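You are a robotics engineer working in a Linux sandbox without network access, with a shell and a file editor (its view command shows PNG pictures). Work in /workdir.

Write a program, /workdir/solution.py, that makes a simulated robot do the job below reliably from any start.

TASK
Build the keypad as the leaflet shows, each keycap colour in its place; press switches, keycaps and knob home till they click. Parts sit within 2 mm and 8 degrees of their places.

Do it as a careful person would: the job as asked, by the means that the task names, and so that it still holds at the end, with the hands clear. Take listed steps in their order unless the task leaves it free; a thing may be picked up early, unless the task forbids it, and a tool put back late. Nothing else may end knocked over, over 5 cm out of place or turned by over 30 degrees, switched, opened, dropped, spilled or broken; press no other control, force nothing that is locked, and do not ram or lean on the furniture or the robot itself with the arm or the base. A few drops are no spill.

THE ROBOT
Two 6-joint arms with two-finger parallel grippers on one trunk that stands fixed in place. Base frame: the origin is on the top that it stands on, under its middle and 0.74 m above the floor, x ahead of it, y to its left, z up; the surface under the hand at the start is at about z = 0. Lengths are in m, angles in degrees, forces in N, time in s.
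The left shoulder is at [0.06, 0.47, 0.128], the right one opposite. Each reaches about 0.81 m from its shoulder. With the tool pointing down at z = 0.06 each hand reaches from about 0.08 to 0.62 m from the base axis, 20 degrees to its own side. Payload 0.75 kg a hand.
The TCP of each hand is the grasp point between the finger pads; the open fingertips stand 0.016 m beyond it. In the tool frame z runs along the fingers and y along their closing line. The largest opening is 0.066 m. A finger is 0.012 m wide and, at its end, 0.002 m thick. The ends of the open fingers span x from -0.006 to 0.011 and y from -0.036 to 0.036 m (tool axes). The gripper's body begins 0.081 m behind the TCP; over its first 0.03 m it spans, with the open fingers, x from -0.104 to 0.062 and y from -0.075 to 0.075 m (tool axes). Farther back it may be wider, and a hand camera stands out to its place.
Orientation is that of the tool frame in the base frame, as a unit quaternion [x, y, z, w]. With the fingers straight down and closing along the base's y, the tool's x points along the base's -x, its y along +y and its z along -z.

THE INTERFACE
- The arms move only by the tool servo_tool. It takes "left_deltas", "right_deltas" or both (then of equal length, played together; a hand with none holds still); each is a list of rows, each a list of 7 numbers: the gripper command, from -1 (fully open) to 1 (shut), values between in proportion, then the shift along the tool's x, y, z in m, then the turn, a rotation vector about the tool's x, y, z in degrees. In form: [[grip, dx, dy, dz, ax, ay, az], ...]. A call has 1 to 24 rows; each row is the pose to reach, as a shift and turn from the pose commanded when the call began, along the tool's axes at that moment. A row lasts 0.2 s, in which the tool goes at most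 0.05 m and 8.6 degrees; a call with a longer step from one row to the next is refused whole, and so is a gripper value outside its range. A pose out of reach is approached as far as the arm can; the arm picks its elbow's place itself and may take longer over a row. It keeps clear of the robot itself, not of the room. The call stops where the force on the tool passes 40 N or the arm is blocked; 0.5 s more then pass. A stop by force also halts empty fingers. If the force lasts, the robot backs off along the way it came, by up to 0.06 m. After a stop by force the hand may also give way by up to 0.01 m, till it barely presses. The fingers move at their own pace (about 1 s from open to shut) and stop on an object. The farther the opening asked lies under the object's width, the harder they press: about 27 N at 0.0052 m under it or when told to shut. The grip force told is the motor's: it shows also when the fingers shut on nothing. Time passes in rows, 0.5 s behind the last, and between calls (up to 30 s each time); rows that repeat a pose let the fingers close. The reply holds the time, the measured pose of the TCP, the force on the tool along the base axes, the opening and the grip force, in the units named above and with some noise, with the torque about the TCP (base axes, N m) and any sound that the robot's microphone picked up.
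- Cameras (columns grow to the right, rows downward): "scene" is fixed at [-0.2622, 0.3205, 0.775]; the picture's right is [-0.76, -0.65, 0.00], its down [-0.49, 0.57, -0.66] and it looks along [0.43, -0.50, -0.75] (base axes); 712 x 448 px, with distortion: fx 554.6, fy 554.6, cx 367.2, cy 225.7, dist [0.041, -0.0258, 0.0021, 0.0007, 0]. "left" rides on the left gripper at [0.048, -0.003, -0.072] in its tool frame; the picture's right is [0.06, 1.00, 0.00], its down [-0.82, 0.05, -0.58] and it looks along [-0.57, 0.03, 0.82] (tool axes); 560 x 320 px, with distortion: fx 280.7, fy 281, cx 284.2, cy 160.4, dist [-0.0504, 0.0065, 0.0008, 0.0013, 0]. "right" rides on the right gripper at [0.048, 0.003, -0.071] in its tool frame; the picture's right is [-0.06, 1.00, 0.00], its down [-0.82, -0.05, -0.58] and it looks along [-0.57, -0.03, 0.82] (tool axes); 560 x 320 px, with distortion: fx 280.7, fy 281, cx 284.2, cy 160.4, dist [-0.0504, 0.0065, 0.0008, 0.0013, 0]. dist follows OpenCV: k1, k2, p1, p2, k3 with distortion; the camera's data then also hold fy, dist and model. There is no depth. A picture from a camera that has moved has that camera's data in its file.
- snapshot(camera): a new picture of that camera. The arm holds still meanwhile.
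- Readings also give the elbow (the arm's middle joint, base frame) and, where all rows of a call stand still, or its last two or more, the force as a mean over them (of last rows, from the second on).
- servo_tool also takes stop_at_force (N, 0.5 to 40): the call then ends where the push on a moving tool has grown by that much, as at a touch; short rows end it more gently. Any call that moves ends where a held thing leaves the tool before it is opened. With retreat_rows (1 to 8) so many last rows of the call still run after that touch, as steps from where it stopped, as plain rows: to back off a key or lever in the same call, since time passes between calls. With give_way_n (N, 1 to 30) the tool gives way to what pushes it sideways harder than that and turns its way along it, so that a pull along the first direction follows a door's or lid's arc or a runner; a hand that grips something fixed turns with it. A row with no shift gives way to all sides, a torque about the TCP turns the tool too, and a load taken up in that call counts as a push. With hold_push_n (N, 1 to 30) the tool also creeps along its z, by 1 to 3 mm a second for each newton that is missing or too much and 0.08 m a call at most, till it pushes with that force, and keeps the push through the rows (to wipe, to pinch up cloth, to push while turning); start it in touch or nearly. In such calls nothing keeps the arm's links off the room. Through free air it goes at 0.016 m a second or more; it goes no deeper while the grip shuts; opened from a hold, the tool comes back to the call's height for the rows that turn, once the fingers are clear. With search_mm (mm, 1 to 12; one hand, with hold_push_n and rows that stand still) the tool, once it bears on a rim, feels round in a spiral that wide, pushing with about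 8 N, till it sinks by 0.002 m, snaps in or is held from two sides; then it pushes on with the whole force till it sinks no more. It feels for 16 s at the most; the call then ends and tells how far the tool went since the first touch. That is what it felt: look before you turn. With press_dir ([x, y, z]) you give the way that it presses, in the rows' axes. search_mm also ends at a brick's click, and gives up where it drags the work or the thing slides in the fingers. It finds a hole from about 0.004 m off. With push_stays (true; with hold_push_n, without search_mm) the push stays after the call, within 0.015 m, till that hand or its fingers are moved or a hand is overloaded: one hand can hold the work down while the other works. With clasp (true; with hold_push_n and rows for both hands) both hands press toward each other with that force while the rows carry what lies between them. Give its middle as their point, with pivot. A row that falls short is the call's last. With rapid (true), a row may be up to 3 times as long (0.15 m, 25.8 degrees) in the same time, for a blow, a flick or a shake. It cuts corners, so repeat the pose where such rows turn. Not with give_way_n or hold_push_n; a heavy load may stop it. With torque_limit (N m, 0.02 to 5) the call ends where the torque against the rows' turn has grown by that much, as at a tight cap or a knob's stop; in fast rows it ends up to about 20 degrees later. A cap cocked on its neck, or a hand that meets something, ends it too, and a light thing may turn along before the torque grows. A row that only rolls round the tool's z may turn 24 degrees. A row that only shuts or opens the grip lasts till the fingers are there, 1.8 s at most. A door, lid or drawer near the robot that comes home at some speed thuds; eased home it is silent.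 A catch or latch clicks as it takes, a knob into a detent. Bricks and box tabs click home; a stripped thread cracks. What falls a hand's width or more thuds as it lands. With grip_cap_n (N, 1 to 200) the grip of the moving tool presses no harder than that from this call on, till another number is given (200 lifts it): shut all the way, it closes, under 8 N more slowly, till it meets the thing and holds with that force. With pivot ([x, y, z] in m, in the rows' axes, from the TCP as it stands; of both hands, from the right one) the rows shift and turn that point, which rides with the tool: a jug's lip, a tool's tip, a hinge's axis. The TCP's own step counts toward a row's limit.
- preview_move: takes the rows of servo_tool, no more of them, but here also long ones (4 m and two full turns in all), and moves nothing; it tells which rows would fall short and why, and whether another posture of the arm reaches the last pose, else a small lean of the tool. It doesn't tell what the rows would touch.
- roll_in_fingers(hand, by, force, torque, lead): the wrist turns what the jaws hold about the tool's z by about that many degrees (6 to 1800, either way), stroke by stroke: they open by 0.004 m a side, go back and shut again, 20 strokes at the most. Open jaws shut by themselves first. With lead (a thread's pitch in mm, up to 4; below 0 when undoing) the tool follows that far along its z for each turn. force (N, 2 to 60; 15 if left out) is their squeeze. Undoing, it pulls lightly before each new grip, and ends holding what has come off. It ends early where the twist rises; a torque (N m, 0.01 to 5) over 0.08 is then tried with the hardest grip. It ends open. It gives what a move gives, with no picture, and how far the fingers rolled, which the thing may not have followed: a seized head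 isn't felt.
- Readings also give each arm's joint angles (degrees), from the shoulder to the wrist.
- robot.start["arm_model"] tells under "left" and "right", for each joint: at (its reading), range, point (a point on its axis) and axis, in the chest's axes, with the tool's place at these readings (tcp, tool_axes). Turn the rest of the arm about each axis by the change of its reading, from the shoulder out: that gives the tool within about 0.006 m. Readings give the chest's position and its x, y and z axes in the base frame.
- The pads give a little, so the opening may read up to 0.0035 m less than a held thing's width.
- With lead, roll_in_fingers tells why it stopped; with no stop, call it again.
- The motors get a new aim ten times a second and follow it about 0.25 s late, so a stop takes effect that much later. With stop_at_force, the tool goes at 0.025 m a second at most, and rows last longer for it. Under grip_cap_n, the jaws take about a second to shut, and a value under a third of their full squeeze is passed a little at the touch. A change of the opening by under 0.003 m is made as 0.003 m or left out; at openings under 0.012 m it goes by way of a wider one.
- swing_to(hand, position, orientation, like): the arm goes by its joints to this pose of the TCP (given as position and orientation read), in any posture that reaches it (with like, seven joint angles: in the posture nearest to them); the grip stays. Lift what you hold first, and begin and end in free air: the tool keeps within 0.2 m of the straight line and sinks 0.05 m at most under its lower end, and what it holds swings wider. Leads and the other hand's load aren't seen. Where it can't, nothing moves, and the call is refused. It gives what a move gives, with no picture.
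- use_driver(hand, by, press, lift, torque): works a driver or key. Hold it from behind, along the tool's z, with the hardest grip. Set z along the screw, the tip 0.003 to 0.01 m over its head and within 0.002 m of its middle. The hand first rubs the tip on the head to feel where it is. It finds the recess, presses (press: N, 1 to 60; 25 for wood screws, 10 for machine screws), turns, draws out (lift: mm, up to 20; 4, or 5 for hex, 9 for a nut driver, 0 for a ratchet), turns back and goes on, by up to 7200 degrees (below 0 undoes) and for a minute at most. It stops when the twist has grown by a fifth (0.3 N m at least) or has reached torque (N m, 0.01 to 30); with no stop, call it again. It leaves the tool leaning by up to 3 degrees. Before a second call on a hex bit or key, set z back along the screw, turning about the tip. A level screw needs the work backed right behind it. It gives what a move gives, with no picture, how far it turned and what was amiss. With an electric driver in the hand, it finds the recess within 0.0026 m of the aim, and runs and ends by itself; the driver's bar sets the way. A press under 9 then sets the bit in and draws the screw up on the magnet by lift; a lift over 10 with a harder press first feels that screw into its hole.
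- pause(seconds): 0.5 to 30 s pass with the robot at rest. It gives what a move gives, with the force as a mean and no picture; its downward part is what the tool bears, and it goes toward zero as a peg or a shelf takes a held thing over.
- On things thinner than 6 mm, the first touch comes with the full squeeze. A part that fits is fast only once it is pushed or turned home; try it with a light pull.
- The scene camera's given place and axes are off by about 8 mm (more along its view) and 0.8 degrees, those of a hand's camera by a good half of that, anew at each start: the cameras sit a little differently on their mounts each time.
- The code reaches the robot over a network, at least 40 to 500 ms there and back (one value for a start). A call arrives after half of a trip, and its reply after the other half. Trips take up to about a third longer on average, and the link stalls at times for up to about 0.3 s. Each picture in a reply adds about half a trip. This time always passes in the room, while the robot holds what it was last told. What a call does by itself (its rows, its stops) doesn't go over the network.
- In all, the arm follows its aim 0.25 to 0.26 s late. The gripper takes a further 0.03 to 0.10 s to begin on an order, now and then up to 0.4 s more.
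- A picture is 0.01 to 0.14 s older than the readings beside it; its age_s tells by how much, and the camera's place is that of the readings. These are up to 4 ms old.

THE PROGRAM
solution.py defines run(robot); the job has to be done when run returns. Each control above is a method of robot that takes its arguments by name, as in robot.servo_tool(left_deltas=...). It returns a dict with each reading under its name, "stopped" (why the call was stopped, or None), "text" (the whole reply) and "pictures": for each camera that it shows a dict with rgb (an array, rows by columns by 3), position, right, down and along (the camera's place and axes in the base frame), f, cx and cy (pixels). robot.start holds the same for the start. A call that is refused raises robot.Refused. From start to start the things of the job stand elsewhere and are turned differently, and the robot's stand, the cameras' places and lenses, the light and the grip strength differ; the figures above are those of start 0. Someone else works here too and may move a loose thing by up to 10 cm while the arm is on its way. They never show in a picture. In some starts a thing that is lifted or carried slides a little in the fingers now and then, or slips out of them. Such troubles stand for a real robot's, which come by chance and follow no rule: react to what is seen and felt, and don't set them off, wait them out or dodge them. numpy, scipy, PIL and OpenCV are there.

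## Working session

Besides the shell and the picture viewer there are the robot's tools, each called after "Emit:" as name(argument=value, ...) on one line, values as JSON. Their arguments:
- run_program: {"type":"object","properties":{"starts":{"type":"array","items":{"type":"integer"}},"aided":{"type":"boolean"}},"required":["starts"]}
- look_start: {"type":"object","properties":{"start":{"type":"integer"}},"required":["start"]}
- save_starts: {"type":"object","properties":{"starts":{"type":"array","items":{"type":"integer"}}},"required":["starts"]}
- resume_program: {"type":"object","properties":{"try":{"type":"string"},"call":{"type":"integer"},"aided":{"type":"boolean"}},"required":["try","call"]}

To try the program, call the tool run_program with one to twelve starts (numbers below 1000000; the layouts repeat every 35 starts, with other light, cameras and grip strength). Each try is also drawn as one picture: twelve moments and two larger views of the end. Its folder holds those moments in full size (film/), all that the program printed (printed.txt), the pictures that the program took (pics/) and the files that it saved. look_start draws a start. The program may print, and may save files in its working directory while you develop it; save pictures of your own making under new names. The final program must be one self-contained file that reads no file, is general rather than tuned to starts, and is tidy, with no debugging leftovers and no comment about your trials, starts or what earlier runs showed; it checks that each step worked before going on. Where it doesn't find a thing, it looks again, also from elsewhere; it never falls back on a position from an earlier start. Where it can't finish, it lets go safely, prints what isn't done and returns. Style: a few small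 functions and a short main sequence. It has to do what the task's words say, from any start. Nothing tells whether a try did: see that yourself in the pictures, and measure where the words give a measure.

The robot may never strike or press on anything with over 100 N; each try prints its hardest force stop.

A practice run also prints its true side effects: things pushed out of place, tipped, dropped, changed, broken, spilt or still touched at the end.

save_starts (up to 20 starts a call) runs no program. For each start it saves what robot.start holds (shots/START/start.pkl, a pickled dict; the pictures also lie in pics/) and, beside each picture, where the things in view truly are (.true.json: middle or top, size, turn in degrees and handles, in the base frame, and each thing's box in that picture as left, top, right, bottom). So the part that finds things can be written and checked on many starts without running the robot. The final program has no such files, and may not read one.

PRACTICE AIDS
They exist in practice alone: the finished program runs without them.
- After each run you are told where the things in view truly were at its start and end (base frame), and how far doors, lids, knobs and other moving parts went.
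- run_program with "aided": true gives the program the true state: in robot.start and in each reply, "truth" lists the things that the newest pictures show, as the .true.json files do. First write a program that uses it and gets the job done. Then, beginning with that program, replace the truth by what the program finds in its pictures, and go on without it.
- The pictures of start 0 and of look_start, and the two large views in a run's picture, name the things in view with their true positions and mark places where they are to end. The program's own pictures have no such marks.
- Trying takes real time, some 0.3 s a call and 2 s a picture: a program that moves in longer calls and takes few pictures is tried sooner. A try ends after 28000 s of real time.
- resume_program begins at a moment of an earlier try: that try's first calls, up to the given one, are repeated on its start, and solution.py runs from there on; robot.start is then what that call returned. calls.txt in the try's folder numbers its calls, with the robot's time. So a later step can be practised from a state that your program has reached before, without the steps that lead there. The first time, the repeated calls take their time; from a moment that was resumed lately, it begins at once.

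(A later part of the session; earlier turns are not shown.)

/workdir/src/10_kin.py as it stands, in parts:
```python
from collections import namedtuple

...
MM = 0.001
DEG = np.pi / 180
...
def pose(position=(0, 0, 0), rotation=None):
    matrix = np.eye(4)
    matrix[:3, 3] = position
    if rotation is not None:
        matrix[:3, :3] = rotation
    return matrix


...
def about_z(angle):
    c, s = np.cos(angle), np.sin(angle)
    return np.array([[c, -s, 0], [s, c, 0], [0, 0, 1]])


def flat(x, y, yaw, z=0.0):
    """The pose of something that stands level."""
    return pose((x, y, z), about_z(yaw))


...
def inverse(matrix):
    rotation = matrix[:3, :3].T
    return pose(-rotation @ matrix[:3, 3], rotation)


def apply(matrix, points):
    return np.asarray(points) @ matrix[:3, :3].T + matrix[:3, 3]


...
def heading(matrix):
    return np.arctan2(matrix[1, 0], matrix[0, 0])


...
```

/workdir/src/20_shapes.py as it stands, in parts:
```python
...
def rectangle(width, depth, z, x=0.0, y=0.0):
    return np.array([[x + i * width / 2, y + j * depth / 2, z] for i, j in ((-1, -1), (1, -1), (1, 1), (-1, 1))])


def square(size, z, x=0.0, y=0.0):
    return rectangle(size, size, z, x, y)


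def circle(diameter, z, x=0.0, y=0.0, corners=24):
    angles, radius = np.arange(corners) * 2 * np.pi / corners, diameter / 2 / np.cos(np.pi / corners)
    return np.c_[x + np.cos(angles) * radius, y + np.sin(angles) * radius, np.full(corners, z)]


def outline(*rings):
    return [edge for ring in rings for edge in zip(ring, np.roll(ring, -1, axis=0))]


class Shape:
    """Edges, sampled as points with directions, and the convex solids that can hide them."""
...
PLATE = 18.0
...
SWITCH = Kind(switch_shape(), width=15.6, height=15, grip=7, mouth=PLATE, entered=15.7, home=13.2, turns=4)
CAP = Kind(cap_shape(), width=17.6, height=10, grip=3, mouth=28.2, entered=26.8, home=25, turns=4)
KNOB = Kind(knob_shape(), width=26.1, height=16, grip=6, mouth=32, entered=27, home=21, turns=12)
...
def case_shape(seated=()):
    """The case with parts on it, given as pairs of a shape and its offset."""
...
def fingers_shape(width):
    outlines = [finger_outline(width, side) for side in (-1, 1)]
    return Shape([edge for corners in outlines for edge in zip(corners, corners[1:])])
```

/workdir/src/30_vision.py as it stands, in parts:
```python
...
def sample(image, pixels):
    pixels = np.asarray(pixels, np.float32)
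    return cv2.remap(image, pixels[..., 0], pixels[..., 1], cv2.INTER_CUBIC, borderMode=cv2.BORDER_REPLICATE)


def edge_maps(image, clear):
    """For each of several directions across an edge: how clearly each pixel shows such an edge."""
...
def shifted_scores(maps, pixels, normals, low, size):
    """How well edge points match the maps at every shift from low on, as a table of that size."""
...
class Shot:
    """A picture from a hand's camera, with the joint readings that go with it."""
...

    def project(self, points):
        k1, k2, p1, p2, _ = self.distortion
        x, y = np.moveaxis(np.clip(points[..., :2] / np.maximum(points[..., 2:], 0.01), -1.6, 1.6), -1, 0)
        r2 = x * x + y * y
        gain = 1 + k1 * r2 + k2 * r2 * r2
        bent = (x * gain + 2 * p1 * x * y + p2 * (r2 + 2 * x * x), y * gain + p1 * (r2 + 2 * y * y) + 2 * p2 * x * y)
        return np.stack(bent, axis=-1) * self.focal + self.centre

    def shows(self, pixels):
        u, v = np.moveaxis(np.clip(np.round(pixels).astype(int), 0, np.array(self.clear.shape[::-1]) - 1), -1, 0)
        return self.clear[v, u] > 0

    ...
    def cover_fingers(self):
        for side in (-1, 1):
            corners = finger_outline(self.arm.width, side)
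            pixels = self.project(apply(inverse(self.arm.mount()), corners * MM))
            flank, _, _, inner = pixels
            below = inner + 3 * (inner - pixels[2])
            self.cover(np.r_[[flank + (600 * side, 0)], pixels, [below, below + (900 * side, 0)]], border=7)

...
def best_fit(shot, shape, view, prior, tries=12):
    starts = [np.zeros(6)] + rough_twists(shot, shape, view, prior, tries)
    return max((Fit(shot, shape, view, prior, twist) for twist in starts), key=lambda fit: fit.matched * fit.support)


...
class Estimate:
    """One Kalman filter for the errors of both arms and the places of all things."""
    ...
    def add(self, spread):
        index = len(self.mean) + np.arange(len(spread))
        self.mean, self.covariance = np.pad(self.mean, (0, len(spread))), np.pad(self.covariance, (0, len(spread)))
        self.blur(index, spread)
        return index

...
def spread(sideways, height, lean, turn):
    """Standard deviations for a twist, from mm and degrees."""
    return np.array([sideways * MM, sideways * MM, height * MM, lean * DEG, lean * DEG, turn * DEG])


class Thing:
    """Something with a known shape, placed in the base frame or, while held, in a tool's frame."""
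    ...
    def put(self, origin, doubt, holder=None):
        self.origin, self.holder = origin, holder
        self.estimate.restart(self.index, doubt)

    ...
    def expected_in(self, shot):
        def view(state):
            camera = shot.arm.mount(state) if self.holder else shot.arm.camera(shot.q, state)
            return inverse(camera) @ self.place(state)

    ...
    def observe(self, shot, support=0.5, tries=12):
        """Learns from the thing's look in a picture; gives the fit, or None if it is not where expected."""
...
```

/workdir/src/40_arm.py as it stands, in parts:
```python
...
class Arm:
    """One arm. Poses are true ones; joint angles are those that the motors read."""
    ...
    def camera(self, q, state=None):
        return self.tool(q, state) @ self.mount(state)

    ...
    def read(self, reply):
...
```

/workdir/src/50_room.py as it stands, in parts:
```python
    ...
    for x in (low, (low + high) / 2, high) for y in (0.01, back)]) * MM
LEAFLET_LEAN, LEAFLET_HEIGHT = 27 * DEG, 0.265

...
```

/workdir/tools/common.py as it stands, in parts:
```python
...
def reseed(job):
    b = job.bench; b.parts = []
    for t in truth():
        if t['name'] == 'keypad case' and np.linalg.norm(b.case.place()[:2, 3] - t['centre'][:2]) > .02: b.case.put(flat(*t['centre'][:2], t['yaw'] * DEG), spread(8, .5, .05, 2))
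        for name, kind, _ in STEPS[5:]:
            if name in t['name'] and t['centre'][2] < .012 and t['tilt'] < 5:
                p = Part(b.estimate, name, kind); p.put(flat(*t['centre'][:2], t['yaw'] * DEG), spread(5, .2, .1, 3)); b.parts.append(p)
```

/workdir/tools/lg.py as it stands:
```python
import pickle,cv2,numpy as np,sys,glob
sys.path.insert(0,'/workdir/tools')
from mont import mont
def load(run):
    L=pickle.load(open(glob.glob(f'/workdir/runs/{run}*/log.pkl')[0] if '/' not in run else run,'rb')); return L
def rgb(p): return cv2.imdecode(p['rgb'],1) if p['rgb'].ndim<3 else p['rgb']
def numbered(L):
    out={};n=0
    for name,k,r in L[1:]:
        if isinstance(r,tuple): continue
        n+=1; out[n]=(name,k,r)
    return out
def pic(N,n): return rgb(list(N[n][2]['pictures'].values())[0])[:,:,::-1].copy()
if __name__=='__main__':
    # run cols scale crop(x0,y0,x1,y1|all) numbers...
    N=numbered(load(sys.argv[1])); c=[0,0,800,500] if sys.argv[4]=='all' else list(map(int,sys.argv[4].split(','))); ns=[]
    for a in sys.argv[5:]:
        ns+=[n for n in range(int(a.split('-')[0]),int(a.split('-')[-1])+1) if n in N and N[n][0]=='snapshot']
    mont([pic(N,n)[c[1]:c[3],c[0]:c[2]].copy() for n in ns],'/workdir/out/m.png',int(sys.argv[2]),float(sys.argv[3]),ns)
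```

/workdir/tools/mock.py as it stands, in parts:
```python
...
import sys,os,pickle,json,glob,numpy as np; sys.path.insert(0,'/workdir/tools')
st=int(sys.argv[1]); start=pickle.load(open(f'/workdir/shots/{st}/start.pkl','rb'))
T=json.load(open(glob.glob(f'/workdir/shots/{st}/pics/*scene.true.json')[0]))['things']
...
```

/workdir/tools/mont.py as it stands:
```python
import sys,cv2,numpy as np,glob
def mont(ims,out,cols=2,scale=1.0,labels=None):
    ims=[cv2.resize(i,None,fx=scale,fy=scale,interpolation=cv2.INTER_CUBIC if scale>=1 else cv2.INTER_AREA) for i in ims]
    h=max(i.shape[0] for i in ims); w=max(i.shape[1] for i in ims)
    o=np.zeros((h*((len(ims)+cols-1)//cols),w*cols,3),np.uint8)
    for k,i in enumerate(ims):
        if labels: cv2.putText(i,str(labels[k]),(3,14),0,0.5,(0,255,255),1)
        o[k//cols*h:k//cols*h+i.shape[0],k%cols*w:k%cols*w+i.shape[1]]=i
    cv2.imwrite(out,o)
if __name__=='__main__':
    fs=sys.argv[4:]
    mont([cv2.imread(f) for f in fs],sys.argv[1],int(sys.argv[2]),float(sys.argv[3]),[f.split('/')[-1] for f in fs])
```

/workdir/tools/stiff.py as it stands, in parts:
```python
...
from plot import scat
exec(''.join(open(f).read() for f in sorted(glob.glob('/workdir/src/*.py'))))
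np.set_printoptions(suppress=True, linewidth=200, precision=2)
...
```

```bash
cd /workdir; for s in 26 34; do grep "POKE\|====\|down\|pressed\|tapped\|lost" runs/016_start$s/printed.txt | cut -c1-150; done
```

```text
  27   47.2 ======= switch 0.06 0.00
  45   72.2 down [ 1.    0.65 16.97] rpy [-0.1  -0.29  0.91] [ 1.   1.2 22.3]
  58   90.1 down [ 0.94  0.72 17.13] rpy [ 0.19 -0.12  0.53] [ 2.5  1.2 19.7]
  67  101.4 down [ 0.98  0.55 16.42] rpy [ 0.05 -0.08  0.71] [-1.4 -1.5 17.6]
  78  116.2 down [ 0.39  0.34 13.84] rpy [ 0.17 -0.01  0.26] [-0.3 -0.3 11.9]
  81  119.0 pressed True [ 0.48  0.18 12.78] rpy [ 0.11 -0.17  0.33] [7.9 8.1 3. ]
  83  122.0 ======= switch 0.08 0.00
 101  148.4 down [ 0.68 -1.08 15.08] rpy [-0.09  0.11  0.31] [ 0.4 -0.7 11. ]
 107  154.5 pressed True [ 0.86 -0.49 12.47] rpy [-0.09 -0.34 -0.42] [4.6 6.5 2.2]
 109  157.5 ======= switch 0.11 0.00
 128  185.6 down [ 0.8   0.32 15.61] rpy [ 0.42  0.09 -0.31] [ 1.8  3.8 16.8]
 131  188.3 pressed True [ 0.77  0.21 11.82] rpy [ 0.34  0.08 -0.07] [ 5.2  6.1 -2.9]
 133  191.2 ======= blue keycap 0.05 0.00
 149  212.1 POKE [-0.54 -0.94 30.73] [-0.52 -0.36 26.37] [ 0.41 -0.68 26.26] F 4.60 13.90 hold [-0.1  -0.15 -0.66]
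 155  219.4 POKE [-0.75  1.12 30.74] [-0.52  0.14 25.44] [ 0.56 -0.3  24.94] F 4.00 11.10 hold [ 0.06 -0.18 -1.1 ]
 163  230.3 POKE [-1.03 -1.48 30.94] [-0.5  -0.14 26.11] [ 0.43 -0.62 25.95] F 5.60 12.70 hold [-0.03 -0.19 -0.8 ]
 169  237.8 POKE [ 0.44  0.17 30.95] [-0.49 -0.54 26.26] [ 0.4 -0.6 26.1] F 5.80 13.90 hold [-0.1  -0.16 -0.57]
 175  245.0 POKE [ 0.03 -0.36 30.86] [-0.35 -0.28 25.98] [ 0.39 -0.62 26.07] F 5.20 15.10 hold [-0.12 -0.18 -0.56]
 181  252.2 POKE [ 0.6   0.32 30.12] [-0.18 -0.23 26.12] [ 0.45 -0.67 26.18] F 5.60 13.20 hold [-0.07 -0.12 -0.66]
 189  263.2 POKE [-0.03 -1.12 30.82] [-0.18 -0.59 26.25] [ 0.57 -0.72 25.98] F 4.50 16.40 hold [-0.06 -0.15 -0.6 ]
 195  270.4 POKE [ 0.29 -0.62 29.51] [-0.53 -0.43 26.14] [ 0.5  -0.66 25.88] F 4.80 13.30 hold [-0.07 -0.13 -0.58]
 201  277.8 POKE [ 0.08  0.18 30.96] [-0.11 -0.3  25.55] [ 0.5  -0.46 25.01] F 5.70 10.50 hold [ 0.05 -0.12 -1.  ]
 207  285.3 POKE [ 0.96  0.32 31.15] [ 0.43 -0.62 25.86] [ 0.44 -0.67 26.01] F 5.80 16.50 hold [-0.1  -0.14 -0.62]
 213  292.6 POKE [-0.1   0.19 30.73] [ 0.   -0.41 26.23] [ 0.46 -0.71 26.15] F 4.40 14.30 hold [-0.09 -0.12 -0.52]
 219  300.0 POKE [-0.37 -0.34 30.57] [ 0.32 -0.52 26.02] [ 0.5  -0.64 25.88] F 6.40 15.50 hold [-0.08 -0.11 -0.58]
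 225  307.6 POKE [ 2.17  1.4  30.98] [ 1.75  1.72 27.57] [ 1.94  1.85 27.78] F 5.60 18.40 hold [-0.12  0.07 -0.66]
 231  314.9 POKE [-0.94  1.01 30.89] [ 0.13 -0.36 25.81] [ 0.49 -0.41 25.08] F 2.80 11.20 hold [ 0.   -0.13 -0.86]
 237  322.4 POKE [-0.64 -0.4  30.34] [-0.25 -0.39 25.48] [ 0.03 -0.6  25.38] F 4.90 9.60 hold [-0.05 -0.12 -0.77]
 243  329.6 POKE [-1.09  1.59 32.11] [ 0.03  0.2  25.2 ] [ 0.1  -0.18 25.25] F 5.80 8.60 hold [ 0.   -0.11 -0.85]
 249  337.0 POKE [ 0.28 -2.42 30.38] [-0.01 -2.38 27.63] [ 0.44 -2.44 27.47] F 5.60 17.50 hold [-0.05 -0.05 -0.66]
 255  344.2 POKE [-0.74 -0.4  31.03] [-0.24 -0.36 25.52] [ 0.39 -0.54 25.04] F 5.10 10.70 hold [-0.01 -0.13 -0.83]
 263  353.6 down [ 0.52 -0.4  24.85] rpy [-0.03 -0.18  0.05] [-0.5 -1.3 10.1]
 266  356.5 pressed True [ 0.2  -0.39 24.34] rpy [-0.24 -0.03  0.18] [ 0.6  1.2 -0.3]
 268  359.5 ======= white keycap 0.06 0.00
 288  388.4 down [-0.14 -0.49 26.54] rpy [-0.32  0.12  0.22] [ 1.6  2.  14.9]
 291  391.2 pressed True [-0.47 -0.29 25.88] rpy [-0.22 -0.08  0.18] [1.6 1.9 2. ]
 293  394.1 ======= green keycap 0.11 0.00
 315  423.5 down [ 0.13 -0.59 26.83] rpy [0.1  0.15 0.37] [-0.5 -1.7 17.4]
 322  431.8 down [ 0.14 -0.51 26.6 ] rpy [-0.   -0.02 -0.05] [-1.4 -2.2 18.7]
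 325  434.4 pressed True [ 0.04 -0.21 24.98] rpy [-0.14 -0.06  0.08] [-0.4 -1.5 -1.5]
 327  437.5 ======= knob 0.61 -15.00
 345  462.7 down [-0.11  0.5  23.78] rpy [ 0.08 -0.53 -0.03] [1.2 2.3 4.4]
 349  466.0 pressed True [ 0.04  0.81 21.8 ] rpy [ 0.19 -0.64  0.01] [1.  0.5 0.7]
  26   46.1 ======= switch 0.07 0.00
  50   82.6 down [ 0.89 -0.19 14.13] rpy [ 0.01  0.09 -0.05] [ 0.8  2.2 10.8]
  56   88.7 pressed False [ 0.9  -0.19 14.3 ] rpy [-0.52 -0.48  0.04] [-2.1 -0.5 -2.9]
  67  104.1 tapped True [-0.77  0.24  0.28] rpy [ 0.17 -0.06  0.14]
  68  105.5 ======= switch 0.08 0.00
  90  137.8 down [ 0.65 -0.01 13.44] rpy [-0.1   0.2  -0.33] [-0.9 -1.4  9.1]
  96  143.7 pressed False [ 0.75 -0.02 13.53] rpy [-0.26 -0.16 -0.2 ] [-1.7 -1.5 -1.9]
 108  159.4 tapped False [-1.3   0.53  0.23] rpy [ 0.41 -0.24 -0.27]
 109  160.8 ======= switch 0.08 0.00
 129  187.8 down [ 0.6   0.14 13.48] rpy [-0.1  -0.09 -0.43] [1.8 3.6 9. ]
 132  190.2 pressed True [ 0.61  0.16 12.6 ] rpy [-0.09 -0.05 -0.62] [-3.  -1.7 -0.2]
 134  193.7 ======= white keycap 0.07 0.00
 150  217.1 POKE [-0.69 -1.12 30.14] [-0.07 -0.36 27.22] [-0.43 -0.35 27.31] F 2.00 12.10 hold [-0.54  0.01 -0.24]
 156  224.7 POKE [ 0.16  0.26 31.72] [-0.14 -0.41 27.  ] [-0.33 -0.2  26.8 ] F 5.10 15.10 hold [-0.41  0.17 -0.47]
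 166  239.0 POKE [ 0.73 -1.15 31.  ] [-0.24 -0.22 27.69] [ 0.14 -0.16 27.97] F 4.90 20.10 hold [-0.56  0.12 -0.23]
 174  249.7 POKE [ 1.23 -0.76 31.29] [ 0.58 -0.7  28.12] [-0.25 -0.39 27.74] F 4.30 17.50 hold [-0.6   0.11 -0.35]
 180  257.4 POKE [-0.54 -0.34 29.66] [-0.19 -0.25 27.08] [-0.21 -0.17 26.91] F 5.50 14.30 hold [-0.39  0.15 -0.52]
 186  265.0 POKE [ 0.15 -0.74 30.76] [-0.31 -0.2  27.67] [-0.36 -0.29 27.82] F 5.80 19.20 hold [-0.54  0.13 -0.27]
 192  272.5 POKE [ 0.86  0.21 31.73] [-0.14 -0.15 27.14] [-0.17 -0.16 26.75] F 6.10 17.50 hold [-0.35  0.16 -0.5 ]
 198  280.2 POKE [ 0.31 -1.   29.45] [-0.06 -0.64 27.65] [-0.41 -0.2  27.93] F 5.90 14.50 hold [-0.56  0.15 -0.28]
 204  287.6 POKE [ 0.03 -0.89 30.77] [-0.7  -0.15 27.27] [-0.58 -0.1  26.71] F 4.80 13.10 hold [-0.29  0.16 -0.6 ]
 210  295.1 POKE [ 0.01  0.42 30.65] [-0.42  0.18 27.31] [-0.43  0.1  27.  ] F 4.70 15.00 hold [-0.41  0.13 -0.34]
 216  302.6 POKE [-0.67  1.28 30.02] [-0.47  0.17 26.86] [-0.31  0.15 26.57] F 4.20 12.50 hold [-0.29  0.19 -0.69]
 222  310.1 POKE [-0.9  -1.23 30.26] [-0.38 -0.01 27.8 ] [ 0.04 -0.13 28.14] F 5.20 14.00 hold [-0.56  0.09 -0.07]
 230  320.8 POKE [ 2.4   0.89 29.95] [ 2.67  0.62 29.45] [ 2.73  1.   29.08] F 2.90 11.60 hold [-0.28  0.18 -0.65]
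 236  328.2 POKE [ 0.23  0.58 29.81] [-0.26  0.09 26.96] [-0.33  0.2  26.7 ] F 5.50 14.40 hold [-0.33  0.16 -0.54]
 242  335.8 POKE [-0.7  -0.17 31.26] [-0.84 -0.37 27.2 ] [-0.26 -0.04 26.52] F 3.70 16.50 hold [-0.26  0.15 -0.67]
 248  343.1 POKE [-1.54  1.7  29.59] [-0.1  -0.1  27.61] [-0.3  -0.28 27.58] F 0.60 7.30 hold [-0.4   0.11 -0.43]
 254  350.7 POKE [ 1.05 -1.26 31.45] [ 1.82 -2.28 29.64] [ 1.89 -2.84 29.24] F 3.90 19.80 hold [-0.35 -0.26 -0.41]
 260  358.4 POKE [ 0.47 -1.07 32.06] [ 0.09 -0.13 27.87] [-0.29 -0.28 27.62] F 5.80 18.20 hold [-0.42  0.12 -0.35]
 268  367.8 down [-0.3   0.02 26.87] rpy [-0.18 -0.1   0.01] [ 2.   2.9 11.8]
 281  386.1 down [-0.17 -0.13 26.61] rpy [-0.19  0.   -0.17] [ 3.5  3.3 16.1]
 284  388.9 pressed True [-0.76  0.03 26.55] rpy [-0.15 -0.12  0.02] [-1.7 -3.1 -3.4]
 286  392.3 ======= yellow keycap 0.07 0.00
 302  412.7 down [ 0.36 -0.13 25.66] rpy [-0.19 -0.09 -0.52] [ 3.3  1.8 11.3]
 306  416.4 pressed True [-0.    0.24 24.65] rpy [-0.3  -0.11 -0.29] [-2.6 -0.6 -1.5]
 308  419.5 ======= blue keycap 0.07 0.00
 328  448.9 down [ 0.14  0.05 26.35] rpy [-0.25 -0.1  -0.05] [ 2.2  1.5 13.6]
 331  451.4 pressed True [-0.09  0.34 25.45] rpy [-0.19 -0.28 -0.17] [ 0.4  1.7 -1.2]
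 333  454.9 ======= knob 0.03 0.00
 357  488.3 down [ 0.01  0.68 24.17] rpy [-0.03 -0.38  0.06] [1.2 0.8 5.8]
 363  493.5 pressed True [ 0.24  0.9  21.76] rpy [ 0.29 -0.43  0.45] [ 3.5  5.  -2. ]
```

```bash
cd /workdir; grep -v "line\| case \| hold " runs/016_start25/printed.txt | cut -c1-200 | head -50; grep "POKE\|====\|down\|pressed\|tapped\|lost" runs/016_start32/printed.txt | cut -c1-150
```

```text
  25   30.6 cal [-0.52 -0.07 -0.94  1.69  1.15  1.62  0.05 -1.56  0.2 ]
  25   30.6 ======= switch 4.76 42.00
  27   33.9 lost switch
  28   33.9 ======= switch 4.77 42.00
  50   63.2 down [ 0.94  0.1  14.62] rpy [-0.24 -0.31 -0.07] [0.3 3.1 5.8]
  51   65.1    push [-5.9  6.6 20.6] [  19.2 -136.9   22. ] [43.41 63.72] 0.01 
  52   66.2    push [-10.    9.5  30.4] [  19.3 -137.    21.9] [42.65 63.3 ] 0.01 
  53   67.7    push [-1.8 -3.7 -0.2] [  19.2 -136.9   21.9] [41.94 63.04] 0.01 stopped in row 3 (right hand): the force on the tool passed its limit at 48 N (the readings are from after the stop); the
  55   68.4 pressed False [ 0.8   0.07 14.55] rpy [-0.88  2.06  1.14] [-0.6 -1.4 -7.6]
  63   79.9    push [ 4.3  8.6 20.9] [  24.1 -138.7   25.6] [41.44 64.02] 0.00 heard: snap
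  64   81.1 tapped True [ 7.28  2.27 -0.34] rpy [-0.33  1.88 -1.6 ]
  65   82.5 DONE True
  65   82.5 ======= switch 1.69 -29.00
  85  110.1 down [ 0.02  0.42 14.65] rpy [0.23 0.23 0.57] [ 4.5  2.1 13.9]
  86  111.8    push [-3.6  0.3 22.7] [  45.  -136.8   21.6] [30.3  58.32] 0.01 
  87  112.7    push [-7.7  3.5 27. ] [  45.  -136.9   21.4] [29.72 58.12] 0.01 
  88  113.7    push [-9.2 13.4 35.6] [  45.1 -137.1   21.5] [29.   57.89] 0.01 
  89  114.6    push [-2.4 -2.2 -0.4] [  44.9 -136.9   21.4] [28.7  57.69] 0.01 stopped in row 2 (right hand): the force on the tool passed its limit at 49 N (the readings are from after the stop); the
  91  115.4 pressed False [ 0.41  0.14 14.16] rpy [ 0.82 -2.1   1.7 ] [-0.9  0.7 -6.4]
  99  127.3    push [-5.1  1.7 19. ] [  43.  -137.    30.8] [30.19 59.59] 0.00 heard: snap
 100  128.5 tapped True [-0.47  0.22 -0.85] rpy [-0.23 -0.42 -0.74]
 101  129.9 DONE True
 101  129.9 ======= switch 1.83 -29.00
 119  151.2 down [ 0.01 -0.08 15.02] rpy [ 0.3  -0.12  0.03] [ 3.9  1.4 14.8]
 120  152.9    push [-0.7  5.3 28.9] [  43.3 -176.9   21.8] [30.9  56.58] 0.01 
 121  153.8    push [-6.   9.9 37.4] [  43.4 -177.    21.8] [30.61 56.39] 0.01 
 122  154.9    push [-1.2 -1.9  0.3] [  43.2 -177.    21.9] [30.1  56.18] 0.01 stopped in row 2 (right hand): the force on the tool passed its limit at 46 N (the readings are from after the stop); the
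 124  155.7 pressed False [ 0.13 -0.24 14.86] rpy [ 0.94 -1.29  1.25] [-0.5  3.3 -4.2]
 131  165.7    push [ 3.3  0.9 13.6] [  40.8 -175.4   31.2] [31.08 58.38] 0.00 heard: snap
 132  167.1    push [-0.3  1.9 26.3] [  41.2 -175.7   30.9] [30.6  58.19] 0.00 
 133  168.0    push [-6.6  6.8 30.8] [  41.3 -176.    30.7] [29.89 57.9 ] 0.00 
 134  169.2    push [-2.2 -4.  -0.3] [  41.8 -176.5   30.8] [29.02 57.69] 0.00 stopped in row 2 (right hand): the force on the tool passed its limit at 48 N (the readings are from after the stop); the
 135  170.0 tapped False [ 1.12  0.4  -0.56] rpy [-0.03 -1.56 -1.81]
 136  171.3 DONE False
 136  171.3 ======= red keycap 4.50 42.00
 159  208.2 down [-0.52  0.02 25.8 ] rpy [-0.43 -0.35 -0.15] [ 3.8  2.8 11.5]
 160  210.0    push [-2.4  5.8 22.3] [  20.8 -134.4   29.2] [42.68 64.51] 0.02 heard: snap
 162  211.2 pressed True [-0.95  0.   25.1 ] rpy [-0.86  0.3   0.41] [-1.4 -3.1 -1.7]
 164  213.9 DONE True
 164  213.9 ======= blue keycap 1.34 -29.00
 180  235.9 down [-0.12  0.53 26.75] rpy [ 0.42  0.07 -0.23] [ 3.3 -2.3 15.2]
 181  237.8    push [-3.7  5.8 19.8] [  44.7 -135.5   28.5] [30.39 58.97] 0.02 heard: snap
 183  238.9 pressed True [ 0.09  0.2  25.93] rpy [ 0.83 -0.64  0.62] [-1.5  1.3 -1.2]
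 185  241.8 DONE True
 185  241.8 ======= yellow keycap 1.35 -29.00
 205  269.2 down [-0.12  0.29 26.42] rpy [0.16 0.28 0.05] [ 1.7  0.9 15.5]
 206  270.9    push [-3.   6.5 22.6] [  44.7 -175.4   27.9] [30.51 58.13] 0.02 heard: snap
 208  271.8 pressed True [ 0.32 -0.19 23.04] rpy [ 0.53 -0.4   0.7 ] [-2.2 -4.  -2.7]
 210  274.7 DONE True
 210  274.7 ======= knob 0.39 -15.00
  25   38.3 ======= switch 0.32 -8.00
  49   77.3 down [-1.14  2.85 18.15] rpy [0.58 0.17 0.07] [ 2.9  6.1 15.1]
  60   94.3 down [-0.05  0.39 15.1 ] rpy [ 0.24 -0.13 -0.34] [ 1.8  4.7 14.9]
  66  101.8 pressed False [-0.06  0.41 15.09] rpy [ 0.78 -0.66  0.14] [ 0.   3.8 -0.5]
  78  119.9 tapped False [ 0.39 -1.07 -0.22] rpy [-0.23 -0.44 -0.49]
  79  121.5 ======= switch 1.27 -22.00
  99  152.6 down [-0.71  1.15 16.75] rpy [-0.2  -0.09  0.1 ] [ 0.  -4.4  9.6]
 106  161.9 down [-0.27  0.28 15.61] rpy [0.25 0.14 0.04] [2.1 1.5 9.9]
 112  170.4 pressed False [ 0.5  -0.17 16.78] rpy [ 1.31 -2.82  1.35] [-1.  -1.2 -2.1]
 121  185.0 tapped True [-0.23  0.46 -0.51] rpy [-0.55 -0.53 -0.83]
 122  186.5 ======= red keycap 0.25 -8.00
 148  227.8 down [-0.85  0.56 26.93] rpy [0.11 0.15 0.29] [ 1.7 -0.5 10.9]
 161  247.9 down [-0.27  0.31 26.86] rpy [-0.39 -0.1  -0.1 ] [ 0.3 -3.4  8.2]
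 170  261.1 down [-0.3   0.32 27.11] rpy [ 0.1   0.37 -0.65] [ 1.1  6.1 11.2]
 179  274.6 down [-0.39  0.54 27.78] rpy [ 0.09  0.29 -0.22] [ 0.5  1.2 14.1]
 190  290.8 down [-0.36  0.42 27.48] rpy [-0.15  0.13 -0.18] [ 1.2 -1.1 13. ]
 207  317.9 down [ 0.42 -0.   26.37] rpy [ 0.08  0.03 -0.46] [ -2.8 -10.4   8.5]
 210  321.4 pressed True [ 0.15 -0.09 25.71] rpy [ 0.18 -0.17  0.13] [ -2.1 -13.1  -5.6]
 212  324.8 ======= blue keycap 0.90 -22.00
 228  349.9 down [-0.21  0.49 27.25] rpy [ 0.01  0.18 -0.08] [ 4.7  2.6 15.8]
 235  359.3 down [ 0.    0.43 27.23] rpy [0.06 0.2  0.04] [-0.7 -0.6 10.3]
 248  379.1 down [-0.03  0.53 27.06] rpy [ 0.14  0.44 -0.04] [ 4.4  2.9 15. ]
 259  395.6 down [-0.04  1.01 27.1 ] rpy [-0.12  0.1  -0.09] [ 1.4  0.  12.1]
 274  420.0 down [ 0.16  0.75 26.32] rpy [ 0.33  0.02 -0.23] [-0.5 -4.3  8.7]
 277  423.5 pressed True [ 0.91  0.19 24.54] rpy [ 0.68 -1.04  0.13] [-3.1 -7.1 -5.9]
 279  427.3 ======= knob 1.13 -22.00
 297  456.0 down [-0.05  1.5  31.21] rpy [0.19 0.21 0.02] [ 1.4 -0.7 17.3]
 312  479.4 down [-0.03  1.03 23.66] rpy [ 0.32 -0.11 -0.24] [1.1 2.8 4.9]
 315  482.9 pressed True [ 0.51  0.88 21.68] rpy [ 0.44 -1.01  0.3 ] [-1.1 -1.6 -4.1]
```

```bash
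cd /workdir; python tools/mont.py out/m.png 3 1 $(for s in 1 5 9 12 15 16 23 27 30; do ls shots/$s/pics/*right.png; done) $(for s in 0 6 22; do ls shots/$s/pics/*left.png; done)
```

```text
(no output)
```

View /workdir/out/m.png

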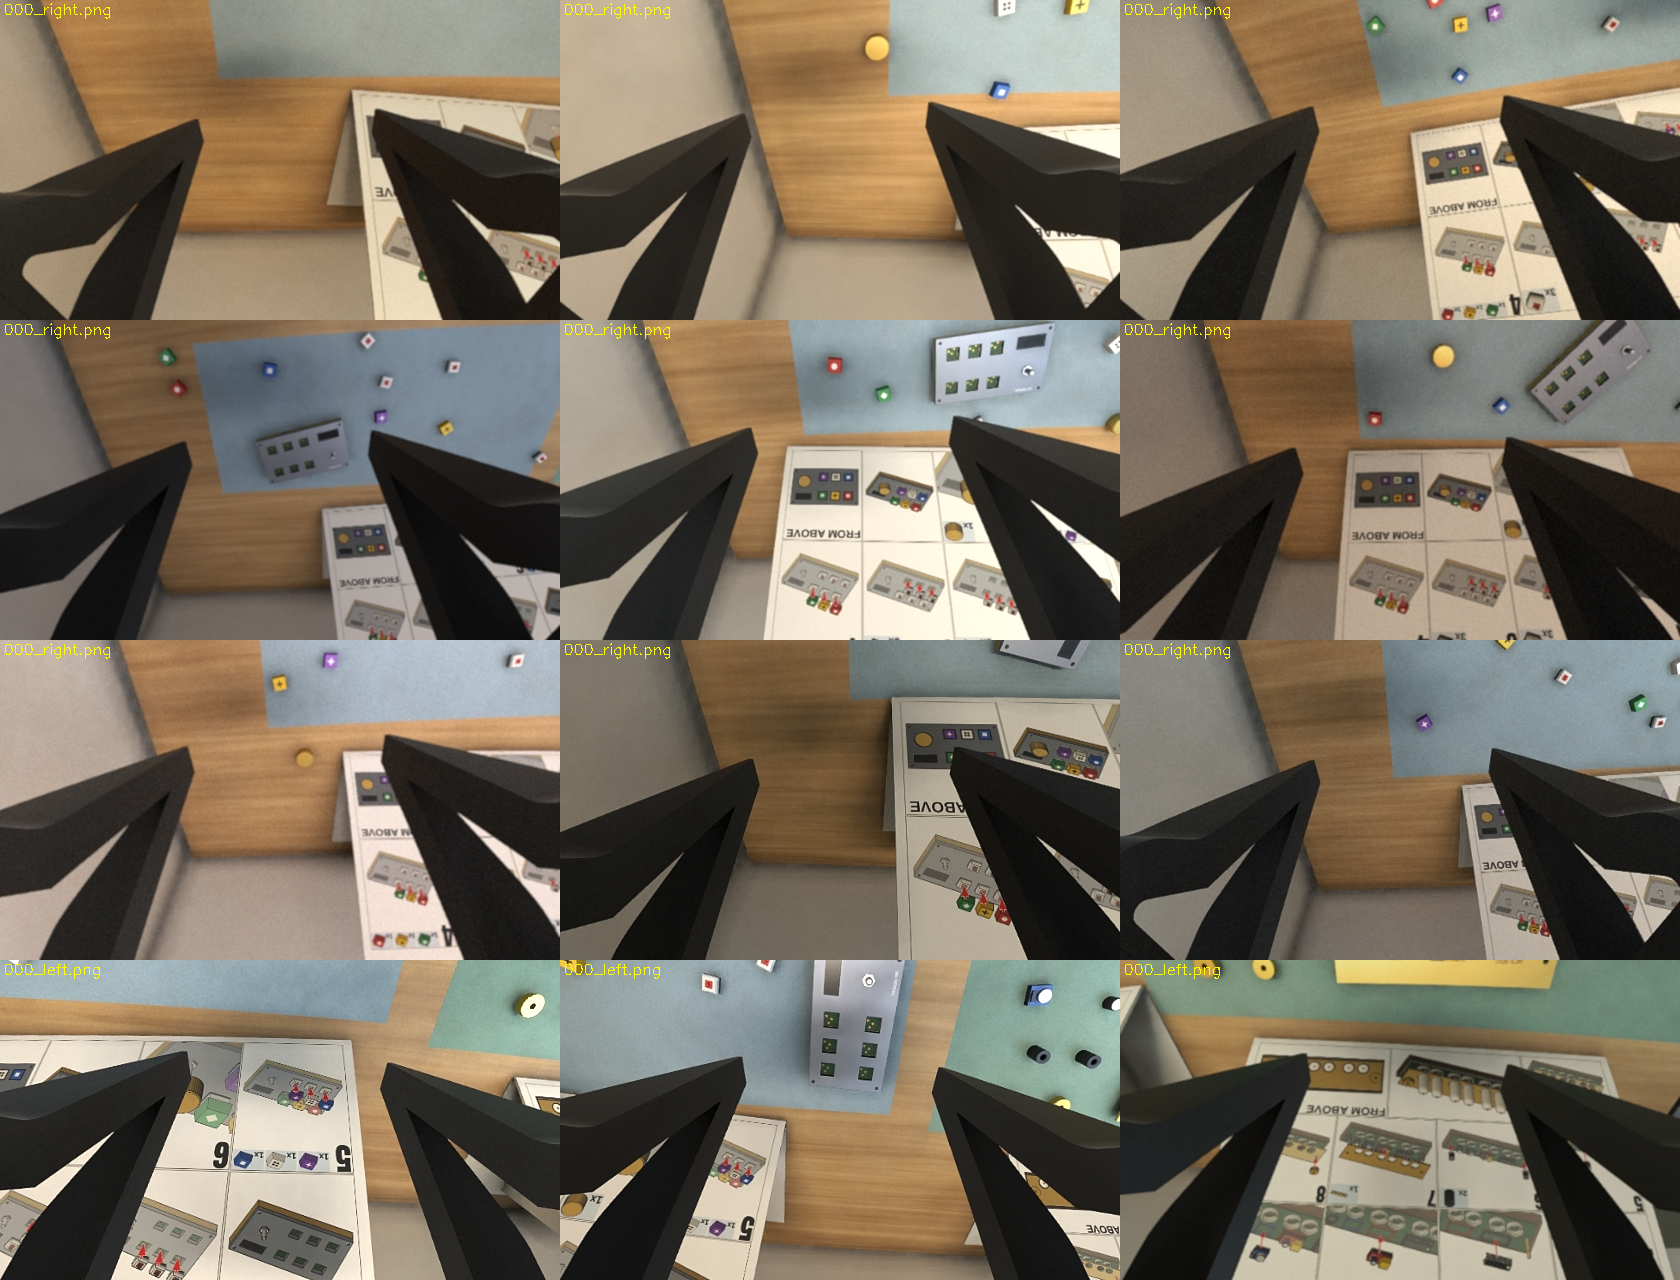

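```bash
cd /workdir; python - <<'E'
import json,glob,collections
D=collections.defaultdict(dict)
for s in range(35):
    for f in glob.glob(f'shots/{s}/pics/*.true.json'):
        for t in json.load(open(f))['things']:
            if not any(k in t['name'] for k in('switch','keycap','knob','case')): D[t['name']][(s,tuple(t['centre']))]=t
for n,d in D.items():
    c=[k[1] for k in d]; import numpy as np; c=np.array(c); print(n,len(c),c.min(0),c.max(0),list(d.values())[0]['size'])
print(sorted((k[0],k[1][:2]) for k in D['clock leaflet']))
print(sorted((k[0],k[1][:2]) for k in D['keypad leaflet']))
E
cat > src/55_finding.py <<'E'


# ---------------------------------------------------------------- finding things

WORK_AREA = np.array([[-0.06, -0.60], [0.56, 0.34]])
HUES = {"red": 3, "yellow": 44, "green": 140, "blue": 222, "purple": 272}


class TopView:
    """A picture redrawn from straight above, true to scale for things of one height (mm)."""

    def __init__(self, shot, height, pitch):
        self.pitch = pitch
        x, y = np.meshgrid(*(np.arange(low, high, pitch * MM) for low, high in WORK_AREA.T))
        points = apply(inverse(shot.camera()), np.stack([x, y, np.full_like(x, height * MM)], axis=-1))
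        pixels = shot.project(points)
        clear = shot.shows(pixels) & (points[..., 2] > 0.03) & (np.linalg.norm(points, axis=-1) < 0.45)
        left, top, width, depth = cv2.boundingRect(clear.astype(np.uint8)) if clear.sum() > 100 else (0, 0, 9, 9)
        window = np.s_[top:top + depth, left:left + width]
        self.corner, self.size = WORK_AREA[0] + np.array([left, top]) * pitch * MM, (width, depth)
        self.maps = edge_maps(sample(shot.image, pixels[window]), clear[window])

    def matches(self, rings, yaws, least, apart):
        """The places where outlines lie on the picture's edges, best first."""
        shape, tables = Shape(outline(*rings), spacing=1.6 * self.pitch), []
        for yaw in yaws:
            points, along = shape.points @ about_z(yaw).T / (self.pitch * MM), shape.along @ about_z(yaw).T
            tables.append(shifted_scores(self.maps, points[:, :2], along[:, 1::-1] * (1, -1), 0, self.size) / len(points))
        scores, best = np.max(tables, axis=0), np.argmax(tables, axis=0)
        peaks = (scores > least) & (scores == cv2.dilate(scores, np.ones((int(apart / self.pitch),) * 2)))
        return [flat(*self.corner + np.array([u, v]) * self.pitch * MM, yaws[best[v, u]])
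                for v, u in sorted(np.argwhere(peaks), key=lambda peak: -scores[tuple(peak)])]


def fit_at(shot, shape, place, doubt, tries=6):
    return best_fit(shot, shape, inverse(shot.camera()) @ place, np.diag(doubt ** 2), tries)


def levelled(place):
    return flat(*place[:2, 3], heading(place))


def find_case(shot, shape):
    """How many edge points of the case a picture shows, and its place."""
    places = TopView(shot, PLATE, 2.5).matches([rectangle(132, 78, 0)], np.arange(0, 180, 3) * DEG, 0.1, 40)[:3]
    fits = [fit_at(shot, shape, place @ flat(0, 0, turn), spread(3, 8, 2.5, 2), 10) for place in places for turn in (0, np.pi)]
    return max([(fit.matched * (fit.support > 0.62), levelled(shot.camera() @ fit.view)) for fit in fits],
               key=lambda found: found[0], default=(0, None))


def part_name(shot, view, kind):
    """What the colours on its top say that a part of this kind is; None if they don't fit the kind."""
    def colour(radius):
        ring = circle(2 * radius, min(kind.height, 16 if kind is KNOB else 11), corners=12)
        pixels = shot.project(apply(view, ring * MM))
        pixels = pixels[shot.shows(pixels)]
        return np.median(sample(shot.image, pixels[None])[0], axis=0) + 1 if len(pixels) > 5 else np.full(3, np.nan)

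    rim, middle = colour(9 if kind is KNOB else 5.7), colour(2.2 if kind is SWITCH else 1.0)
    if np.isnan(rim + middle).any():
        return None
    hue, saturation, _ = cv2.cvtColor(np.float32([[rim / 255]]), cv2.COLOR_RGB2HSV)[0, 0]
    shade = min(HUES, key=lambda name: abs((hue - HUES[name] + 180) % 360 - 180)) if saturation > 0.3 else "white"
    red_middle = middle[0] / middle[1] > 1.3 * rim[0] / rim[1]
    if kind is KNOB:
        return "knob" if (shade == "yellow" or rim.min() > 200) and middle[0] > 0.75 * rim[0] else None
    if kind is SWITCH:
        return "switch" if shade == "white" and red_middle else None
    marked = {"white": not red_middle, "yellow": middle[0] < 0.9 * rim[0]}.get(shade, middle.min() > 1.3 * rim.min())
    return shade + " keycap" if marked else None


def find_parts(shot):
    """The parts that stand upright in a picture: name, kind, place and how well they fit."""
    top, quarter = TopView(shot, 11, 1.0), np.arange(0, 90, 10) * DEG
    for kind, rings, yaws in ((SWITCH, [square(14.4, 0), square(6.9, 0)], quarter), (CAP, [square(15.5, 0)], quarter),
                              (KNOB, [circle(25.8, 0)], [0.0])):
        for place in top.matches(rings, yaws, 0.24, 25)[:15]:
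            ray = place[:3, 3] + (0, 0, 11 * MM) - shot.camera()[:3, 3]
            place = pose(ray * (1, 1, 0) / ray[2] * (kind is KNOB) * 5 * MM) @ place
            if part_name(shot, inverse(shot.camera()) @ place, kind):
                fit = fit_at(shot, kind.shape, place, spread(1, 1.5, 0.3, 4), 3)
                name = part_name(shot, fit.view, kind)
                if name and fit.support > 0.5:
                    yield name, kind, levelled(shot.camera() @ fit.view), fit.support


def leaflet_outline(count):
    """Points along the foot and the sides of the leaflet, and the directions into the paper."""
    up, across = np.array([np.sin(LEAFLET_LEAN), 0, np.cos(LEAFLET_LEAN)]), np.array([0, 1, 0])
    shares = np.linspace(0.02, 0.98, count)[:, None]
    points = [across * LEAFLET_WIDTH * (shares - 0.5), *(side * across * LEAFLET_WIDTH / 2 + up * 0.25 * shares for side in (-1, 1))]
    return np.vstack(points), np.repeat([up, across, -across], count, axis=0)


def find_leaflet(shots):
    """The middle of the leaflet's foot: where paper begins along all its edges. None if it is not seen."""
    points, inward = leaflet_outline(20)
    places = np.array([flat(x, y, yaw * DEG) for x in np.arange(0.38, 0.56, 0.004) for y in np.arange(-0.32, 0.1, 0.006)
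                       for yaw in (-4.5, -3, -1.5, 0, 1.5, 3, 4.5)], np.float32)
    probes = np.c_[np.r_[points + 4 * MM * inward, points - 4 * MM * inward], np.ones(2 * len(points))].astype(np.float32)
    scores, counts = np.zeros((2, len(places), len(points)))
    for shot in shots:
        seen = np.swapaxes((inverse(shot.camera()).astype(np.float32) @ places @ probes.T)[:, :3], 1, 2)
        pixels = shot.project(seen)
        paper, beside = np.split(np.log(sample(shot.image[..., 2] + 10, pixels).clip(1)), 2, axis=1)
        both = np.logical_and(*np.split(shot.shows(pixels) & (seen[..., 2] > 0.03), 2, axis=1))
        scores, counts = scores + both * np.clip(paper - beside, -0.3, 0.3), counts + both
    scores = np.mean(scores / (counts + 0.5), axis=1)
    note("leaflet", scores.max(), places[scores.argmax()].astype(float))
    return places[scores.argmax()].astype(float) if scores.max() > 0.08 else None
E
python - <<'E'
s=open('/workdir/src/30_vision.py').read()
s=s.replace('''    def project(self, points):''','''    def camera(self, state=None):
        return self.arm.camera(self.q, state)

    def project(self, points):''')
s=s.replace("else shot.arm.camera(shot.q, state)","else shot.camera(state)")
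open('/workdir/src/30_vision.py','w').write(s)
s=open('/workdir/src/50_room.py').read()
s=s.replace("LEAFLET_LEAN, LEAFLET_HEIGHT = 27 * DEG, 0.265","LEAFLET_LEAN, LEAFLET_WIDTH, LEAFLET_HEIGHT = 27 * DEG, 0.42, 0.265")
open('/workdir/src/50_room.py','w').write(s)
E
cat > tools/det0.py <<'E'
import sys,pickle,json,time; sys.path.insert(0,'/workdir/tools')
from lg import *
exec(''.join(open(f).read() for f in sorted(glob.glob('/workdir/src/*.py'))))
def note(*a): pass
class RB: pass
tot=collections=__import__('collections').Counter()
for st in range(int(sys.argv[1]),35,2):
    r=RB(); r.start=pickle.load(open(f'/workdir/shots/{st}/start.pkl','rb'))
    for side in('right','left'):
        est=Estimate(); arm=Arm(r,side,est); p=r.start['pictures'][side]
        f=Thing(est,fingers_shape(arm.width)); f.put(np.eye(4),np.zeros(6),arm); f.observe(Shot(arm,p),tries=40)
        shot=Shot(arm,p); shot.cover_fingers(); T=json.load(open(glob.glob(f'/workdir/shots/{st}/pics/*{side}.true.json')[0]))['things']
        mid=lambda t:np.array([t['box'][0]+t['box'][2],t['box'][1]+t['box'][3]])/2
        t0=time.time(); n,pl=find_case(shot,case_shape()); t1=time.time(); c=[t for t in T if t['name']=='keypad case']
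        if n or c: print(st,side,'case',n,n and (pl[:2,3].round(3),round(heading(pl)/DEG)),c and (c[0]['centre'],c[0]['yaw'],c[0]['box']),'%.1fs'%(t1-t0))
        found=list(find_parts(shot)); tot['t']+=time.time()-t1; used=set()
        for name,kind,place,sup in found:
            u=shot.project(apply(inverse(shot.camera())@place,np.array([0,0,.006]))); m=[i for i,t in enumerate(T) if np.linalg.norm(mid(t)-u)<9]
            if m and name in T[m[0]]['name']: used.add(m[0]); tot['ok']+=1
            else: print(st,side,'  FALSE',name,round(sup,2),u.round(),place[:2,3].round(2),m and T[m[0]]['name']); tot['false']+=1
        for i,t in enumerate(T):
            if i not in used and any(k in t['name'] for k in('switch','keycap','knob')) and all(shot.shows(np.array([[t['box'][a],t['box'][b]] for a in(0,2) for b in(1,3)],float))): print(st,side,'  MISSED',t['name'],t['box']); tot['missed']+=1
print(tot)
E
export OMP_NUM_THREADS=1; python tools/det0.py 0 > out/a.txt 2>&1 & python tools/det0.py 1 > out/b.txt 2>&1; wait; cat out/a.txt out/b.txt
```

```text
keypad leaflet 7 [ 0.504 -0.251  0.133] [0.58  0.007 0.133] [0.42, 0.193, 0.265]
brass thumb nut 6 [0.345 0.27  0.007] [0.395 0.33  0.007] [0.021, 0.021, 0.013]
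clock leaflet 11 [0.517 0.46  0.133] [0.567 0.51  0.133] [0.42, 0.193, 0.265]
gold cover plate 15 [0.323 0.46  0.014] [0.423 0.51  0.014] [0.216, 0.058, 0.003]
cover rest 8 [0.323 0.46  0.006] [0.423 0.51  0.006] [0.16, 0.05, 0.012]
red power module 9 [0.273 0.16  0.008] [0.273 0.26  0.008] [0.03, 0.018, 0.016]
blue timer module 15 [0.233 0.16  0.006] [0.333 0.26  0.006] [0.02, 0.018, 0.012]
black sleeve 2 [0.338 0.28  0.01 ] [0.338 0.28  0.01 ] [0.014, 0.014, 0.019]
[(1, (0.517, 0.46)), (5, (0.567, 0.51)), (8, (0.567, 0.46)), (13, (0.567, 0.51)), (14, (0.517, 0.51)), (17, (0.567, 0.51)), (21, (0.517, 0.46)), (22, (0.567, 0.51)), (23, (0.517, 0.51)), (25, (0.517, 0.51)), (27, (0.567, 0.51))]
[(0, (0.504, -0.097)), (6, (0.577, -0.251)), (7, (0.509, -0.125)), (9, (0.571, -0.154)), (20, (0.556, -0.224)), (28, (0.58, -0.137)), (29, (0.542, 0.007))]
Traceback (most recent call last):
  File "/workdir/tools/det0.py", line 15, in <module>
    if n or c: print(st,side,'case',n,n and (pl[:2,3].round(3),round(heading(pl)/DEG)),c and (c[0]['centre'],c[0]['yaw'],c[0]['box']),'%.1fs'%(t1-t0))
                                                                                                                         ~~~~^^^^^^^
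KeyError: 'box'
Traceback (most recent call last):
  File "/workdir/tools/det0.py", line 15, in <module>
    if n or c: print(st,side,'case',n,n and (pl[:2,3].round(3),round(heading(pl)/DEG)),c and (c[0]['centre'],c[0]['yaw'],c[0]['box']),'%.1fs'%(t1-t0))
                                                                                                                         ~~~~^^^^^^^
KeyError: 'box'
```

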